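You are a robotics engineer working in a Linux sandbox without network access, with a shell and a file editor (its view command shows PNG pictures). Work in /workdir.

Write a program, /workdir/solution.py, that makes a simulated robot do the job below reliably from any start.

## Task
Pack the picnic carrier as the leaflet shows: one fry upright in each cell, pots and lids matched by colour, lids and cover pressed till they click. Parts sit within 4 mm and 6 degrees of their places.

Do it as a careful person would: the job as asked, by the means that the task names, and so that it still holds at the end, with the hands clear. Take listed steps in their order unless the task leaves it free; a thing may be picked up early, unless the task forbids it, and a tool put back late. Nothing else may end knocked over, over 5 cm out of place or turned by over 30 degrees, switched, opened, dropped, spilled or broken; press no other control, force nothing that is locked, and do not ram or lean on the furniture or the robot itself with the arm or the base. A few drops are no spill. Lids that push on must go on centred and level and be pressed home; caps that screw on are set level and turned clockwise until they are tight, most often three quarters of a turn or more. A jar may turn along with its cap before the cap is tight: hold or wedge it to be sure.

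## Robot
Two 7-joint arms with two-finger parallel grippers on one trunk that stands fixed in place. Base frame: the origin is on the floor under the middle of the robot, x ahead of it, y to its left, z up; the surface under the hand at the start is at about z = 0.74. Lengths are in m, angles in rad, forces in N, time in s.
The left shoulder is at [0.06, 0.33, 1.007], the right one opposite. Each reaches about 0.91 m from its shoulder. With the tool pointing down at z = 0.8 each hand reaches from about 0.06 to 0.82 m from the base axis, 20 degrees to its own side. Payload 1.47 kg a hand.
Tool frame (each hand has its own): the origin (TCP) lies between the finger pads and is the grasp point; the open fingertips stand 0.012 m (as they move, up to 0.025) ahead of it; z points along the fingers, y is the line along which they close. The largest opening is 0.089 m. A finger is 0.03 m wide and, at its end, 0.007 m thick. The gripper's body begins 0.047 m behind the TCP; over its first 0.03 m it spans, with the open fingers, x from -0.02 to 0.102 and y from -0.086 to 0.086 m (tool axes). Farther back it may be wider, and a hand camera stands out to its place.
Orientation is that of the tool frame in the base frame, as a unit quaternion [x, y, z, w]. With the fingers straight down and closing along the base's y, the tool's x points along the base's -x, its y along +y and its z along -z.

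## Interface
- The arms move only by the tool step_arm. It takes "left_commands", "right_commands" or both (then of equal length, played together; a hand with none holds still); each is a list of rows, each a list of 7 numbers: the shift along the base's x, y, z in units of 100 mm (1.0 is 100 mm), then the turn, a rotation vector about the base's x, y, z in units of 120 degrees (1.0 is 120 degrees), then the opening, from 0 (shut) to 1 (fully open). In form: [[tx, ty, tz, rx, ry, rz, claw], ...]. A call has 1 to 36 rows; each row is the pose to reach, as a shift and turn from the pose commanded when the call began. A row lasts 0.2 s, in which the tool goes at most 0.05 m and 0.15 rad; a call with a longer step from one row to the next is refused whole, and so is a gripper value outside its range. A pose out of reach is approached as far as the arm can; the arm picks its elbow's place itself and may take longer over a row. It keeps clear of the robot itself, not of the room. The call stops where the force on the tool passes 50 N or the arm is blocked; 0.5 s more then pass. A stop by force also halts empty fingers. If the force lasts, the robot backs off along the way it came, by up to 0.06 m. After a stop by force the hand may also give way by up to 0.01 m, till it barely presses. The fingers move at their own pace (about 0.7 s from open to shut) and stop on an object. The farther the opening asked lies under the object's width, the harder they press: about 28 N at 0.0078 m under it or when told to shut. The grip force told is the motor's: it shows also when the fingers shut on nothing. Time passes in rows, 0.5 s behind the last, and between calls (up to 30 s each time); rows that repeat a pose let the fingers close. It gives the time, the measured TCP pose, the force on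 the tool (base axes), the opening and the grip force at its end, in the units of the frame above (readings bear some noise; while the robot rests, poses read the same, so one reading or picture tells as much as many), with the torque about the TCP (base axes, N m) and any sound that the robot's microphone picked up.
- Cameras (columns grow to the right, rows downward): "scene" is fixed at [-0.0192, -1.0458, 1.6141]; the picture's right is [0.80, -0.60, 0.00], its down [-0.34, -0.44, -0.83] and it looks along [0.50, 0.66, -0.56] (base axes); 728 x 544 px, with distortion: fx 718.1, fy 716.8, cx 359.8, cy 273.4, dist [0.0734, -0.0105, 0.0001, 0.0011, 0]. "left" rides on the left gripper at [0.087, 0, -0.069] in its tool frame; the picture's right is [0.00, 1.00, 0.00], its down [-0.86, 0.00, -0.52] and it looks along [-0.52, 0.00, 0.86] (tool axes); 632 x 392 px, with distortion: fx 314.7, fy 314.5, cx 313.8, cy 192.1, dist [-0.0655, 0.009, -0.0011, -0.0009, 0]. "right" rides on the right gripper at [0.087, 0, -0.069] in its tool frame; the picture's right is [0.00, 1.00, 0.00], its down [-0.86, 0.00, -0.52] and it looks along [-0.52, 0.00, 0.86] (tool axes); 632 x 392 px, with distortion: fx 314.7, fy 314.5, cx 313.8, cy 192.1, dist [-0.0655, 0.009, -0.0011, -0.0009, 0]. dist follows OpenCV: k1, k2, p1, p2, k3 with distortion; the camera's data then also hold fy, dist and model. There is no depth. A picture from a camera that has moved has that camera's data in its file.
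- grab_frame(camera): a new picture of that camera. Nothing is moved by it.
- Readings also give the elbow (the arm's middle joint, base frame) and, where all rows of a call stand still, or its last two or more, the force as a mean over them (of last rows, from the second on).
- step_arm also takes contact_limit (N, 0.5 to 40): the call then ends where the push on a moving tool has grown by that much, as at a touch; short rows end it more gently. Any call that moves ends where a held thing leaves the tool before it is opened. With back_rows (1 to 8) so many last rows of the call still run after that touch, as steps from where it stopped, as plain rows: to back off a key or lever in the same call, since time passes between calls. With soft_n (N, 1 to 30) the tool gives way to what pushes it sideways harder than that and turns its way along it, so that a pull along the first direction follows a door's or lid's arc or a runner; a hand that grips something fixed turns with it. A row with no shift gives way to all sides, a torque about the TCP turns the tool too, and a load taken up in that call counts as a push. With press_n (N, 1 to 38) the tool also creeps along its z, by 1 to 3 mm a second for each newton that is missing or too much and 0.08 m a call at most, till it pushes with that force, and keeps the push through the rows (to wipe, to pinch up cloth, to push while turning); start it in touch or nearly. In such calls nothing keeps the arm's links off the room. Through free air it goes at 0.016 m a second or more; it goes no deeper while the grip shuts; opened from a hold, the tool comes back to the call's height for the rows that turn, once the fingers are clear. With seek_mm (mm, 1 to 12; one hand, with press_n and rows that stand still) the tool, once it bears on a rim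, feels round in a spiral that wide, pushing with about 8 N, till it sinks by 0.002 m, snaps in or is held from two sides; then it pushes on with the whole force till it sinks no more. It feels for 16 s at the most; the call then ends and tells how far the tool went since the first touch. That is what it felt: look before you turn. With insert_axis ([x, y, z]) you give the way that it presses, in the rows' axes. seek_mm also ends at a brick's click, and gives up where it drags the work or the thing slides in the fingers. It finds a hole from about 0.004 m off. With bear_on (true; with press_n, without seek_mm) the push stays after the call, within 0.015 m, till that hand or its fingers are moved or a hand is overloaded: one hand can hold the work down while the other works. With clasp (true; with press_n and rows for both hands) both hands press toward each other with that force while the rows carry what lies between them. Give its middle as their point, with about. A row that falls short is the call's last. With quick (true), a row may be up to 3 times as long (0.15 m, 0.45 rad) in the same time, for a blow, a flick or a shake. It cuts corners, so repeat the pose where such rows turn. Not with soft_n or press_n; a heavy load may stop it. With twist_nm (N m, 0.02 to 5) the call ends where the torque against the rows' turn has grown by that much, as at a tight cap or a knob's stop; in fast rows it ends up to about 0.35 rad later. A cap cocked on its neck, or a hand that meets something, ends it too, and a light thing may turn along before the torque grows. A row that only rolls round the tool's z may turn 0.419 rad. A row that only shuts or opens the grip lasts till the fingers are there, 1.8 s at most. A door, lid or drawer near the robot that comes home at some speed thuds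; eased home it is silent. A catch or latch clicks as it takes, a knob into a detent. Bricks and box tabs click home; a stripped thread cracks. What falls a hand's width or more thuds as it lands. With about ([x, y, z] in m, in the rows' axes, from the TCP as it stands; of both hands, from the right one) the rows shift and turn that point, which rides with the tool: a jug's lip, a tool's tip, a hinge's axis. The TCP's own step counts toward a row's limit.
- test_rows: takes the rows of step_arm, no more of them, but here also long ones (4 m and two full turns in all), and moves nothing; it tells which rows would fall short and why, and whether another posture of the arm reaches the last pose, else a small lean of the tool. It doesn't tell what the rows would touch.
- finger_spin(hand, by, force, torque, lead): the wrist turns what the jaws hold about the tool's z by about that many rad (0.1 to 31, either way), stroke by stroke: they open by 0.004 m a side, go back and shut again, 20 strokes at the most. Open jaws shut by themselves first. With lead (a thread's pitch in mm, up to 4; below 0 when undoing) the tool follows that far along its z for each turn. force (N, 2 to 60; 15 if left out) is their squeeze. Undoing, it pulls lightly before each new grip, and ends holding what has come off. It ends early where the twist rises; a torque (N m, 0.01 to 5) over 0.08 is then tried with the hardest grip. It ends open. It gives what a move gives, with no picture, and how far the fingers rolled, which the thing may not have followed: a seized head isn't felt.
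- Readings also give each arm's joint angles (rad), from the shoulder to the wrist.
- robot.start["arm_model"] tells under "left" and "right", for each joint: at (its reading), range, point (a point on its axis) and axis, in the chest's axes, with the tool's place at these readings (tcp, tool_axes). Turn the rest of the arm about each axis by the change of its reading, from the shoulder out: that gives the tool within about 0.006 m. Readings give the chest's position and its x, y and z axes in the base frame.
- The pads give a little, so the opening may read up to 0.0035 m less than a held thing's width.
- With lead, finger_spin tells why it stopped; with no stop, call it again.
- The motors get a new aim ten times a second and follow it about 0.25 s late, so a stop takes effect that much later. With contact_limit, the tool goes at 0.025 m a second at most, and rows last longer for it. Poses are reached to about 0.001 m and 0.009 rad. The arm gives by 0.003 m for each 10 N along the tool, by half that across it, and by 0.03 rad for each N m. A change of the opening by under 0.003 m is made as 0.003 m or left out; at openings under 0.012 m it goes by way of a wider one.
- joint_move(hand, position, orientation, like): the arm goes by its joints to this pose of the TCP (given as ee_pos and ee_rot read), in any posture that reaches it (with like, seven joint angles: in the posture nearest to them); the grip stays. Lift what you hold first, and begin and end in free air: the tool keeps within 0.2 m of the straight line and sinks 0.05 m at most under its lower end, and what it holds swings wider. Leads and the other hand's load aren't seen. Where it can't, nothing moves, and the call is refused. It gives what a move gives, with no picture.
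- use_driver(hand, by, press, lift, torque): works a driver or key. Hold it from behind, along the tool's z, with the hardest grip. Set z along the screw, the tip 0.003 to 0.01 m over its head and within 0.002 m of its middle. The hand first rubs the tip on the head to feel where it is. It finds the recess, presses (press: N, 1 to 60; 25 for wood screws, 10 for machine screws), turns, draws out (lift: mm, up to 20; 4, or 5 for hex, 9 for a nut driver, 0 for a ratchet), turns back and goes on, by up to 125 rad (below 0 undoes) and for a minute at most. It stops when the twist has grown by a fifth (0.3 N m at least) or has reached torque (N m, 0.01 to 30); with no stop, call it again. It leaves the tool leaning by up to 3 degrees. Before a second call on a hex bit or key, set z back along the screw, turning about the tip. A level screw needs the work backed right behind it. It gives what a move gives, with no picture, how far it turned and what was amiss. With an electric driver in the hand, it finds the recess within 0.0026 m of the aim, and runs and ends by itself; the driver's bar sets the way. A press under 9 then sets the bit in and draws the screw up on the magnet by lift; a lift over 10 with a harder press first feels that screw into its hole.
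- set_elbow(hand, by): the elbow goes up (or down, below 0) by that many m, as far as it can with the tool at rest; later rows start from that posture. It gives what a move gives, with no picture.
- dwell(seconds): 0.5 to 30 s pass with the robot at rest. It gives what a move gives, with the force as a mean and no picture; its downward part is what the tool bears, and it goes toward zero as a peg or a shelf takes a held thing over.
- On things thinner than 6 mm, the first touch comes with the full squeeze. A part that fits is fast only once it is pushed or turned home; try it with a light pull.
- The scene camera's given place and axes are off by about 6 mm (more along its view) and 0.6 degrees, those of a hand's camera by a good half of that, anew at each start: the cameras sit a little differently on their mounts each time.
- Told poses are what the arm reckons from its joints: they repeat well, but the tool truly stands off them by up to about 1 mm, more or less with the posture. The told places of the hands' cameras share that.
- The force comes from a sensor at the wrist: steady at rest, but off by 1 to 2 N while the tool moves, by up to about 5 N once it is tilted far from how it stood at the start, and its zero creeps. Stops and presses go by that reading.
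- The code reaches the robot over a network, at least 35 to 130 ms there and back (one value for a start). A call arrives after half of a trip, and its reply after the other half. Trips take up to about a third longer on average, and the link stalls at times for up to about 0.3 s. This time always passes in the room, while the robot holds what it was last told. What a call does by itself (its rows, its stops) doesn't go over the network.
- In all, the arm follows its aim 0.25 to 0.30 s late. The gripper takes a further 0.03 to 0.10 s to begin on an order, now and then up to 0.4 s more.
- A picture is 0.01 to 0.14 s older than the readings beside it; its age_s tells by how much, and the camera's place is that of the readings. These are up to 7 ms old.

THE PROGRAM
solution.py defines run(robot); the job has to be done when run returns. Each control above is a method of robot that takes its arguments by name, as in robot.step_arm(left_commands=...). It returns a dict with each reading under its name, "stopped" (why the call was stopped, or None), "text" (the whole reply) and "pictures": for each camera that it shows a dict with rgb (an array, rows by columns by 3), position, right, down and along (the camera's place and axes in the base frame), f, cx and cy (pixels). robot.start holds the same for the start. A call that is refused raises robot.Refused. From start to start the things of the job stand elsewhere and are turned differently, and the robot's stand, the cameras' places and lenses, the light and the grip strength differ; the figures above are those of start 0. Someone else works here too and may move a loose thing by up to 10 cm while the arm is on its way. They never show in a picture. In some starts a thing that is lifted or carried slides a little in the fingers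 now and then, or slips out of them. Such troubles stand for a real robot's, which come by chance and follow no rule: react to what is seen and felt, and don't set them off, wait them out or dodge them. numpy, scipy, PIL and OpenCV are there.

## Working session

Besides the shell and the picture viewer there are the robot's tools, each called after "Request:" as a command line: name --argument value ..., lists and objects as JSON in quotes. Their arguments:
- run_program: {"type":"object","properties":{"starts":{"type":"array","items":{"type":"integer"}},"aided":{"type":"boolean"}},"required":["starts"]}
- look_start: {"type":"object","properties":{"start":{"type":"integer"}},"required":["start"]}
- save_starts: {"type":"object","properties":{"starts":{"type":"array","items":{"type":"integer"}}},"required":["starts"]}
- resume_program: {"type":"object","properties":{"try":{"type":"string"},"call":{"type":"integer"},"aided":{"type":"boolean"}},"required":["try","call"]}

Start 0 reads:
clock: 0.0
left_ee_pos: [0.4461, 0.2939, 1.0108]
left_ee_rot: [-0.001, 1.0, -0.001, 0.001]
left_wrist_force: [0.0, 0.0, 0.0]
left_wrist_torque: [0.0, 0.0, 0.0]
left_opening: 0.0889
left_gripper_force: 0.1
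left_joint angles: [1.286, -0.607, -0.963, 2.196, -0.501, 1.353, -2.604]
left_elbow: [0.0608, 0.4789, 1.265]
right_ee_pos: [0.3699, -0.1278, 1.0847]
right_ee_rot: [-0.001, 1.0, 0.0, 0.0]
right_wrist_force: [0.0, 0.0, 0.0]
right_wrist_torque: [0.0, 0.0, 0.0]
right_opening: 0.0889
right_gripper_force: 0.0
right_joint angles: [1.054, -0.4, -0.379, 2.065, -0.145, 1.452, -2.423]
right_elbow: [0.0431, -0.4, 1.296]
chest position: [0.0001, -0.0001, 1.0069]
chest axes: [[1.0, 0.0004, 0.0], [-0.0004, 1.0, 0.0], [0.0, 0.0, 1.0]]
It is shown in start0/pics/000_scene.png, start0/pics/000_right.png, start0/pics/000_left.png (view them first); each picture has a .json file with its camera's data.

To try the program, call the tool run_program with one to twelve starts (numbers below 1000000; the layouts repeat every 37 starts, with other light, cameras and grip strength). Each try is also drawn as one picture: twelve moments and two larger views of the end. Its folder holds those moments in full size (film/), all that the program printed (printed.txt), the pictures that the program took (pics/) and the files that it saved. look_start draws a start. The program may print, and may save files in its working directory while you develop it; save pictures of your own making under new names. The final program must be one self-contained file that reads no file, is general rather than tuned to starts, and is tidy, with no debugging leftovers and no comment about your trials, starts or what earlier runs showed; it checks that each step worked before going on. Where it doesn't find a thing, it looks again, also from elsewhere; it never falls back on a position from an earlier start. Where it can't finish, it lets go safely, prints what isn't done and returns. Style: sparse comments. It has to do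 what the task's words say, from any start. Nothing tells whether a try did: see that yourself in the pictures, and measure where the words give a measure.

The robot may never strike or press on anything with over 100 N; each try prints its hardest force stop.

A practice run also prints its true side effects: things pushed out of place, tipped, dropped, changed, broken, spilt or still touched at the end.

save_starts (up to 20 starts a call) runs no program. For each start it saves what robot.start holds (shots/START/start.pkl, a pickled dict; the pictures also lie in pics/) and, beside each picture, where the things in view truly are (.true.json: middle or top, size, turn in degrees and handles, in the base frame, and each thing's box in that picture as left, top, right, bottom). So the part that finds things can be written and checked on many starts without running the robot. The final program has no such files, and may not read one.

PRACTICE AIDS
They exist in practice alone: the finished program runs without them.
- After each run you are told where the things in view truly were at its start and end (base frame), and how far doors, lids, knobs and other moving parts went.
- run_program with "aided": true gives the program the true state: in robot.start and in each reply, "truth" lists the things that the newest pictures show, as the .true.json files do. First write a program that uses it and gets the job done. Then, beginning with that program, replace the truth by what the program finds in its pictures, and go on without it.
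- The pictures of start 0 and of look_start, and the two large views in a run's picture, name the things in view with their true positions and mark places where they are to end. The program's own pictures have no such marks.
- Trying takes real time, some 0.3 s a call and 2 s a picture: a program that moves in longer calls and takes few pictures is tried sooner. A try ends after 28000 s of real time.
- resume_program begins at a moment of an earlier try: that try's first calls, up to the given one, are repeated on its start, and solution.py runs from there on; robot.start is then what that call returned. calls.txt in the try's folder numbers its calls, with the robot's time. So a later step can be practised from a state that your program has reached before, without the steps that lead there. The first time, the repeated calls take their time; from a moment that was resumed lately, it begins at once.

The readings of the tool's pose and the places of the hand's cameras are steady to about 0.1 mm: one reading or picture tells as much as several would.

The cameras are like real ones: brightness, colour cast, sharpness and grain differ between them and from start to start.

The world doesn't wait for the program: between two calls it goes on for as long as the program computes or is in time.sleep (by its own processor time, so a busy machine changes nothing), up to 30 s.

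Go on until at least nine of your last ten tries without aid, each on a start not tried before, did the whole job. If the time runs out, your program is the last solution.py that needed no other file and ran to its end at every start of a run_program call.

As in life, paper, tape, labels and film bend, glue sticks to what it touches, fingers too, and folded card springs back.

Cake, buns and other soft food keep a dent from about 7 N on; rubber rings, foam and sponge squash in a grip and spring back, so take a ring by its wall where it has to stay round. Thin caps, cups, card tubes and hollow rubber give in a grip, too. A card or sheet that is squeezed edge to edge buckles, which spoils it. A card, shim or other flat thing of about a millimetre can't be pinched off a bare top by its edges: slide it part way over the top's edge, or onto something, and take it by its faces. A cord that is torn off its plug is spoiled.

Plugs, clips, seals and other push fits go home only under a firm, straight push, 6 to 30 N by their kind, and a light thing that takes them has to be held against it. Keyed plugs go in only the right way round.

```bash
cd /workdir; ls -laR . | head -50; nproc; free -g; python3 -c "import numpy, scipy, cv2, PIL; print(numpy.__version__, scipy.__version__, cv2.__version__, PIL.__version__)"; python3 --version; pip list 2>/dev/null
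```

```text
.:
total 16
drwxr-xr-x  4 agent agent 4096 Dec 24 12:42 .
drwxr-xr-x 22 root  root  4096 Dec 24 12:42 ..
drwxr-xr-x  2 agent agent 4096 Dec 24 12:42 pics
drwxr-xr-x  3 agent agent 4096 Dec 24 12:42 start0

./pics:
total 8
drwxr-xr-x 2 agent agent 4096 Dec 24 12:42 .
drwxr-xr-x 4 agent agent 4096 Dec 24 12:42 ..

./start0:
total 12
drwxr-xr-x 3 agent agent 4096 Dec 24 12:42 .
drwxr-xr-x 4 agent agent 4096 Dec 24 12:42 ..
drwxr-xr-x 2 agent agent 4096 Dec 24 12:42 pics

./start0/pics:
total 1328
drwxr-xr-x 2 agent agent   4096 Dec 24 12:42 .
drwxr-xr-x 3 agent agent   4096 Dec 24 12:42 ..
-rw-r--r-- 1 agent agent    274 Jan  1  1970 000_left.json
-rw-r--r-- 1 agent agent 328182 Jan  1  1970 000_left.png
-rw-r--r-- 1 agent agent    275 Jan  1  1970 000_right.json
-rw-r--r-- 1 agent agent 378140 Jan  1  1970 000_right.png
-rw-r--r-- 1 agent agent    276 Jan  1  1970 000_scene.json
-rw-r--r-- 1 agent agent 623988 Jan  1  1970 000_scene.png
2
               total        used        free      shared  buff/cache   available
Mem:               3           0           3           0           0           3
Swap:              0           0           0
2.3.5 1.16.1 4.12.0 12.3.0
Python 3.13.15
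```

View /workdir/start0/pics/000_scene.png

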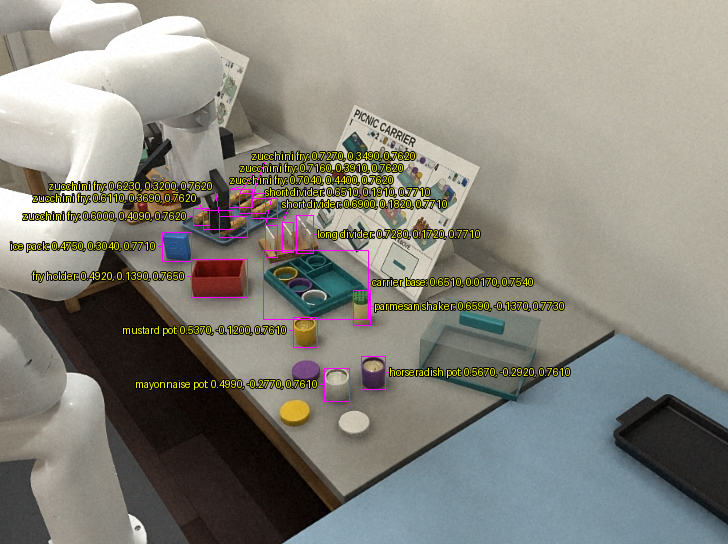

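View /workdir/start0/pics/000_right.png

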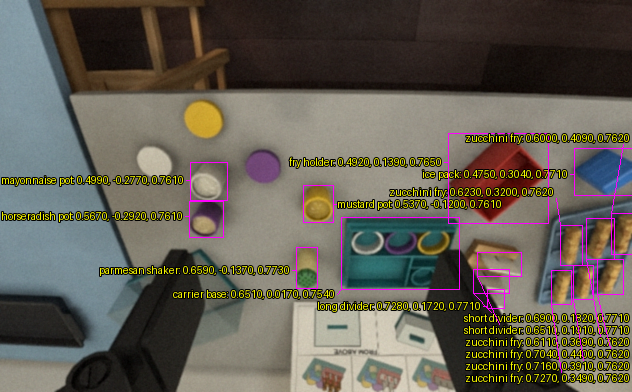

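View /workdir/start0/pics/000_left.png

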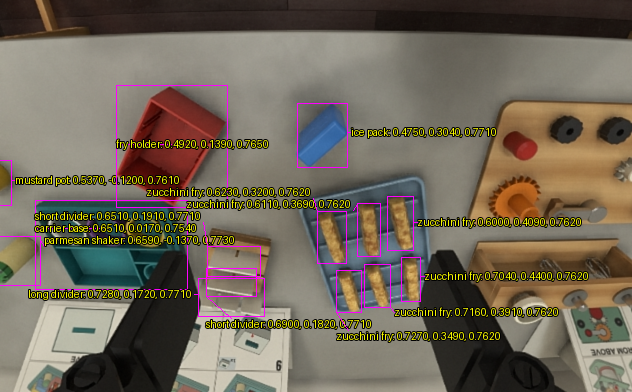

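Request:
save_starts --starts '[0,1,2,3,4,5,6,7,8,9,10,11,12,13,14,15,16,17,18,19]'

```text
shots/0: start.pkl, pics/000_scene.true.json, pics/000_right.true.json, pics/000_left.true.json
shots/1: start.pkl, pics/000_scene.true.json, pics/000_right.true.json, pics/000_left.true.json
shots/2: start.pkl, pics/000_scene.true.json, pics/000_right.true.json, pics/000_left.true.json
shots/3: start.pkl, pics/000_scene.true.json, pics/000_right.true.json, pics/000_left.true.json
shots/4: start.pkl, pics/000_scene.true.json, pics/000_right.true.json, pics/000_left.true.json
shots/5: start.pkl, pics/000_scene.true.json, pics/000_right.true.json, pics/000_left.true.json
shots/6: start.pkl, pics/000_scene.true.json, pics/000_right.true.json, pics/000_left.true.json
shots/7: start.pkl, pics/000_scene.true.json, pics/000_right.true.json, pics/000_left.true.json
shots/8: start.pkl, pics/000_scene.true.json, pics/000_right.true.json, pics/000_left.true.json
shots/9: start.pkl, pics/000_scene.true.json, pics/000_right.true.json, pics/000_left.true.json
shots/10: start.pkl, pics/000_scene.true.json, pics/000_right.true.json, pics/000_left.true.json
shots/11: start.pkl, pics/000_scene.true.json, pics/000_right.true.json, pics/000_left.true.json
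shots/12: start.pkl, pics/000_scene.true.json, pics/000_right.true.json, pics/000_left.true.json
shots/13: start.pkl, pics/000_scene.true.json, pics/000_right.true.json, pics/000_left.true.json
shots/14: start.pkl, pics/000_scene.true.json, pics/000_right.true.json, pics/000_left.true.json
shots/15: start.pkl, pics/000_scene.true.json, pics/000_right.true.json, pics/000_left.true.json
shots/16: start.pkl, pics/000_scene.true.json, pics/000_right.true.json, pics/000_left.true.json
shots/17: start.pkl, pics/000_scene.true.json, pics/000_right.true.json, pics/000_left.true.json
shots/18: start.pkl, pics/000_scene.true.json, pics/000_right.true.json, pics/000_left.true.json
shots/19: start.pkl, pics/000_scene.true.json, pics/000_right.true.json, pics/000_left.true.json
```

```bash
cd /workdir; cat start0/pics/*.json; ls shots shots/0 shots/0/pics
```

```text
{"position": [0.3586, 0.2937, 1.08], "right": [-0.0026, 1.0, -0.0016], "down": [0.8555, 0.0031, 0.5179], "along": [0.5179, -0.0001, -0.8555], "f": 314.7, "cx": 313.8, "cy": 192.1, "fy": 314.5, "dist": [-0.0655, 0.009, -0.0011, -0.0009, 0], "model": "radial", "age_s": 0.032}{"position": [0.2846, -0.1269, 1.1553], "right": [-0.002, 1.0, -0.0008], "down": [0.8563, 0.0021, 0.5165], "along": [0.5165, 0.0004, -0.8563], "f": 314.7, "cx": 313.8, "cy": 192.1, "fy": 314.5, "dist": [-0.0655, 0.009, -0.0011, -0.0009, 0], "model": "radial", "age_s": 0.042}{"position": [-0.0192, -1.0458, 1.6141], "right": [0.7972, -0.6037, 0.0], "down": [-0.3358, -0.4435, -0.831], "along": [0.5016, 0.6625, -0.5563], "f": 718.1, "cx": 359.8, "cy": 273.4, "fy": 716.8, "dist": [0.0734, -0.0105, 0.0001, 0.0011, 0], "model": "radial", "age_s": 0.02}shots:
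0
1
10
11
12
13
14
15
16
17
18
19
2
3
4
5
6
7
8
9

shots/0:
pics
start.pkl

shots/0/pics:
000_left.json
000_left.png
000_left.true.json
000_right.json
000_right.png
000_right.true.json
000_scene.json
000_scene.png
000_scene.true.json
```

```bash
cd /workdir; cat shots/0/pics/000_scene.true.json; echo; python3 -c "
import pickle
s=pickle.load(open('shots/0/start.pkl','rb'))
for k,v in s.items():
    if k=='pictures':
        for c,p in v.items(): print(c,{a:(b if a!='rgb' else b.shape) for a,b in p.items()})
    else: print(k,v)
"
```

```text
{"time_s": 0.0, "things": [{"name": "carrier base", "centre": [0.651, 0.017, 0.754], "size": [0.182, 0.144, 0.028], "yaw": 90.0, "tilt": 0, "foot_top_z": [0.74, 0.768], "box": [263, 250, 368, 319]}, {"name": "mayonnaise pot", "centre": [0.499, -0.277, 0.761], "size": [0.044, 0.044, 0.042], "yaw": -90.0, "tilt": 0, "foot_top_z": [0.74, 0.782], "box": [324, 368, 349, 401]}, {"name": "horseradish pot", "centre": [0.567, -0.292, 0.761], "size": [0.044, 0.044, 0.042], "yaw": -140.0, "tilt": 0, "foot_top_z": [0.74, 0.782], "box": [361, 356, 385, 389]}, {"name": "mustard pot", "centre": [0.537, -0.12, 0.761], "size": [0.044, 0.044, 0.042], "yaw": -112.0, "tilt": 0, "foot_top_z": [0.74, 0.782], "box": [293, 317, 317, 347]}, {"name": "ice pack", "centre": [0.475, 0.304, 0.771], "size": [0.054, 0.02, 0.062], "yaw": 134.0, "tilt": 0, "foot_top_z": [0.74, 0.802], "box": [162, 232, 191, 261]}, {"name": "parmesan shaker", "centre": [0.659, -0.137, 0.773], "size": [0.034, 0.034, 0.066], "yaw": 143.0, "tilt": 0, "foot_top_z": [0.74, 0.806], "box": [353, 290, 370, 325]}, {"name": "fry holder", "centre": [0.492, 0.139, 0.765], "size": [0.102, 0.069, 0.05], "yaw": 144.0, "tilt": 0, "foot_top_z": [0.74, 0.79], "box": [191, 259, 247, 297]}, {"name": "long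 divider", "centre": [0.728, 0.172, 0.771], "size": [0.095, 0.003, 0.05], "yaw": -104.0, "tilt": 0, "foot_top_z": [0.746, 0.796], "box": [296, 215, 313, 253]}, {"name": "short divider", "centre": [0.69, 0.182, 0.771], "size": [0.062, 0.003, 0.05], "yaw": -104.0, "tilt": 0, "foot_top_z": [0.746, 0.796], "box": [282, 222, 293, 252]}, {"name": "short divider", "centre": [0.651, 0.191, 0.771], "size": [0.062, 0.003, 0.05], "yaw": -104.0, "tilt": 0, "foot_top_z": [0.746, 0.796], "box": [265, 225, 277, 257]}, {"name": "zucchini fry", "centre": [0.6, 0.409, 0.762], "size": [0.021, 0.019, 0.076], "yaw": -72.0, "tilt": 90, "foot_top_z": [0.753, 0.772], "box": [193, 208, 209, 225]}, {"name": "zucchini fry", "centre": [0.611, 0.369, 0.762], "size": [0.021, 0.019, 0.076], "yaw": -79.0, "tilt": 90, "foot_top_z": [0.753, 0.772], "box": [203, 210, 233, 229]}, {"name": "zucchini fry", "centre": [0.623, 0.32, 0.762], "size": [0.021, 0.019, 0.076], "yaw": -73.0, "tilt": 90, "foot_top_z": [0.753, 0.772], "box": [219, 216, 247, 237]}, {"name": "zucchini fry", "centre": [0.704, 0.44, 0.762], "size": [0.021, 0.019, 0.076], "yaw": -77.0, "tilt": 90, "foot_top_z": [0.753, 0.772], "box": [229, 189, 252, 207]}, {"name": "zucchini fry", "centre": [0.716, 0.391, 0.762], "size": [0.021, 0.019, 0.076], "yaw": -71.0, "tilt": 90, "foot_top_z": [0.753, 0.772], "box": [239, 193, 265, 213]}, {"name": "zucchini fry", "centre": [0.727, 0.349, 0.762], "size": [0.021, 0.019, 0.076], "yaw": -75.0, "tilt": 90, "foot_top_z": [0.753, 0.772], "box": [251, 198, 277, 218]}]}
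stopped None
text clock: 0.0
left_ee_pos: [0.4461, 0.2939, 1.0108]
left_ee_rot: [-0.001, 1.0, -0.001, 0.001]
left_wrist_force: [0.0, 0.0, 0.0]
left_wrist_torque: [0.0, 0.0, 0.0]
left_opening: 0.0889
left_gripper_force: 0.1
left_joint angles: [1.286, -0.607, -0.963, 2.196, -0.501, 1.353, -2.604]
left_elbow: [0.0608, 0.4789, 1.265]
right_ee_pos: [0.3699, -0.1278, 1.0847]
right_ee_rot: [-0.001, 1.0, 0.0, 0.0]
right_wrist_force: [0.0, 0.0, 0.0]
right_wrist_torque: [0.0, 0.0, 0.0]
right_opening: 0.0889
right_gripper_force: 0.0
right_joint angles: [1.054, -0.4, -0.379, 2.065, -0.145, 1.452, -2.423]
right_elbow: [0.0431, -0.4, 1.296]
chest position: [0.0001, -0.0001, 1.0069]
chest axes: [[1.0, 0.0004, 0.0], [-0.0004, 1.0, 0.0], [0.0, 0.0, 1.0]]
clock 0.0
left_ee_pos [0.4461, 0.2939, 1.0108]
left_ee_rot [-0.001, 1.0, -0.001, 0.001]
left_wrist_force [0.0, 0.0, 0.0]
left_wrist_torque [0.0, 0.0, 0.0]
left_opening 0.0889
left_gripper_force 0.1
left_joint angles [1.286, -0.607, -0.963, 2.196, -0.501, 1.353, -2.604]
left_elbow [0.0608, 0.4789, 1.265]
right_ee_pos [0.3699, -0.1278, 1.0847]
right_ee_rot [-0.001, 1.0, 0.0, 0.0]
right_wrist_force [0.0, 0.0, 0.0]
right_wrist_torque [0.0, 0.0, 0.0]
right_opening 0.0889
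right_gripper_force 0.0
right_joint angles [1.054, -0.4, -0.379, 2.065, -0.145, 1.452, -2.423]
right_elbow [0.0431, -0.4, 1.296]
chest position [0.0001, -0.0001, 1.0069]
chest axes [[1.0, 0.0004, 0.0], [-0.0004, 1.0, 0.0], [0.0, 0.0, 1.0]]
scene {'position': array([-0.0192, -1.0458,  1.6141]), 'right': array([ 0.7972, -0.6037,  0.    ]), 'down': array([-0.3358, -0.4435, -0.831 ]), 'along': array([ 0.5016,  0.6625, -0.5563]), 'f': 718.1, 'cx': 359.8, 'cy': 273.4, 'fy': 716.8, 'dist': array([ 0.0734, -0.0105,  0.0001,  0.0011,  0.    ]), 'model': 'radial', 'age_s': 0.02, 'rgb': (544, 728, 3)}
right {'position': array([ 0.2846, -0.1269,  1.1553]), 'right': array([-2.e-03,  1.e+00, -8.e-04]), 'down': array([0.8563, 0.0021, 0.5165]), 'along': array([ 5.165e-01,  4.000e-04, -8.563e-01]), 'f': 314.7, 'cx': 313.8, 'cy': 192.1, 'fy': 314.5, 'dist': array([-0.0655,  0.009 , -0.0011, -0.0009,  0.    ]), 'model': 'radial', 'age_s': 0.042, 'rgb': (392, 632, 3)}
left {'position': array([0.3586, 0.2937, 1.08  ]), 'right': array([-0.0026,  1.    , -0.0016]), 'down': array([0.8555, 0.0031, 0.5179]), 'along': array([ 5.179e-01, -1.000e-04, -8.555e-01]), 'f': 314.7, 'cx': 313.8, 'cy': 192.1, 'fy': 314.5, 'dist': array([-0.0655,  0.009 , -0.0011, -0.0009,  0.    ]), 'model': 'radial', 'age_s': 0.032, 'rgb': (392, 632, 3)}
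arm_model {'left': {'at': [1.28596, -0.60772, -0.96272, 2.19493, -0.50021, 1.35228, -2.60455], 'range': [[-3.05433, 3.05433], [-2.02458, 2.05949], [-3.05433, 3.05433], [-0.05236, 3.15905], [-3.05433, 3.05433], [-1.65806, 3.10669], [-3.05433, 3.05433]], 'point': [[0.06, 0.33, 0.0], [0.06, 0.33, 0.0], [0.013, 0.4905, 0.2405], [0.0613, 0.479, 0.2577], [0.3805, 0.3329, 0.2504], [0.3805, 0.3329, 0.2504], [0.446, 0.294, 0.1535]], 'axis': [[0.0, 0.0, -1.0], [0.9597, 0.281, 0.0], [0.1605, -0.5479, -0.821], [0.3589, 0.8072, -0.4686], [-0.8399, 0.4983, 0.2151], [0.5102, 0.8601, -0.0003], [-0.0014, 0.0011, 1.0]], 'slides': [False, False, False, False, False, False, False], 'tcp': [0.4462, 0.2938, 0.0037], 'tool_axes': [[-1.0, -0.0017, -0.0014], [-0.0017, 1.0, -0.0011], [0.0014, -0.0011, -1.0]]}, 'right': {'at': [1.05366, -0.39985, -0.37909, 2.06455, -0.14573, 1.45246, -2.42322], 'range': [[-3.05433, 3.05433], [-2.02458, 2.05949], [-3.05433, 3.05433], [-0.05236, 3.15905], [-3.05433, 3.05433], [-1.65806, 3.10669], [-3.05433, 3.05433]], 'point': [[0.06, -0.33, 0.0], [0.06, -0.33, 0.0], [0.0036, -0.4291, 0.2699], [0.0427, -0.3997, 0.2889], [0.3128, -0.1781, 0.3245], [0.3128, -0.1781, 0.3245], [0.37, -0.128, 0.2275]], 'axis': [[0.0, 0.0, 1.0], [-0.8693, 0.4944, 0.0], [-0.1924, -0.3383, 0.9211], [-0.639, 0.7556, 0.1441], [0.747, 0.6542, -0.1182], [-0.6588, 0.7523, -0.0001], [-0.0001, -0.0002, -1.0]], 'slides': [False, False, False, False, False, False, False], 'tcp': [0.3699, -0.1281, 0.0777], 'tool_axes': [[-1.0, -0.0009, 0.0001], [-0.0009, 1.0, -0.0002], [-0.0001, -0.0002, -1.0]]}}
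```

View /workdir/shots/0/pics/000_scene.png

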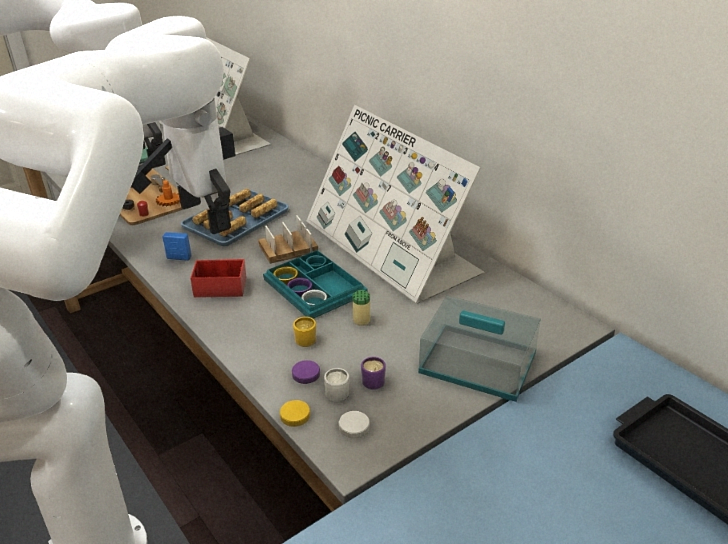

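Request:
save_starts --starts '[20,21,22,23,24,25,26,27,28,29,30,31,32,33,34,35,36]'

```text
shots/20: start.pkl, pics/000_scene.true.json, pics/000_right.true.json, pics/000_left.true.json
shots/21: start.pkl, pics/000_scene.true.json, pics/000_right.true.json, pics/000_left.true.json
shots/22: start.pkl, pics/000_scene.true.json, pics/000_right.true.json, pics/000_left.true.json
shots/23: start.pkl, pics/000_scene.true.json, pics/000_right.true.json, pics/000_left.true.json
shots/24: start.pkl, pics/000_scene.true.json, pics/000_right.true.json, pics/000_left.true.json
shots/25: start.pkl, pics/000_scene.true.json, pics/000_right.true.json, pics/000_left.true.json
shots/26: start.pkl, pics/000_scene.true.json, pics/000_right.true.json, pics/000_left.true.json
shots/27: start.pkl, pics/000_scene.true.json, pics/000_right.true.json, pics/000_left.true.json
shots/28: start.pkl, pics/000_scene.true.json, pics/000_right.true.json, pics/000_left.true.json
shots/29: start.pkl, pics/000_scene.true.json, pics/000_right.true.json, pics/000_left.true.json
shots/30: start.pkl, pics/000_scene.true.json, pics/000_right.true.json, pics/000_left.true.json
shots/31: start.pkl, pics/000_scene.true.json, pics/000_right.true.json, pics/000_left.true.json
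shots/32: start.pkl, pics/000_scene.true.json, pics/000_right.true.json, pics/000_left.true.json
shots/33: start.pkl, pics/000_scene.true.json, pics/000_right.true.json, pics/000_left.true.json
shots/34: start.pkl, pics/000_scene.true.json, pics/000_right.true.json, pics/000_left.true.json
shots/35: start.pkl, pics/000_scene.true.json, pics/000_right.true.json, pics/000_left.true.json
shots/36: start.pkl, pics/000_scene.true.json, pics/000_right.true.json, pics/000_left.true.json
```

```bash
cd /workdir; mkdir -p dev tmp; cat > dev/montage.py <<'E'
import sys, cv2, numpy as np
def montage(files, out, cols=2, scale=1.0, labels=None):
    ims=[cv2.imread(f) if isinstance(f,str) else f for f in files]
    h=max(i.shape[0] for i in ims); w=max(i.shape[1] for i in ims)
    rows=(len(ims)+cols-1)//cols
    M=np.zeros((rows*h,cols*w,3),np.uint8)
    for k,i in enumerate(ims):
        i=i.copy()
        if labels: cv2.putText(i,str(labels[k]),(5,20),0,0.6,(0,255,255),2)
        M[k//cols*h:k//cols*h+i.shape[0],k%cols*w:k%cols*w+i.shape[1]]=i
    if scale!=1: M=cv2.resize(M,None,fx=scale,fy=scale,interpolation=cv2.INTER_AREA if scale<1 else cv2.INTER_CUBIC)
    cv2.imwrite(out,M)
if __name__=='__main__':
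    montage(sys.argv[4:],sys.argv[1],int(sys.argv[2]),float(sys.argv[3]),[f[-22:] for f in sys.argv[4:]])
E
python3 - <<'E'
import sys; sys.path.insert(0,'dev')
from montage import montage
montage([f'shots/{i}/pics/000_scene.png' for i in range(1,7)],'tmp/m1.png',2,1,list(range(1,7)))
montage([f'shots/{i}/pics/000_scene.png' for i in range(7,19)],'tmp/m2.png',3,0.8,list(range(7,19)))
E
```

```text
(no output)
```

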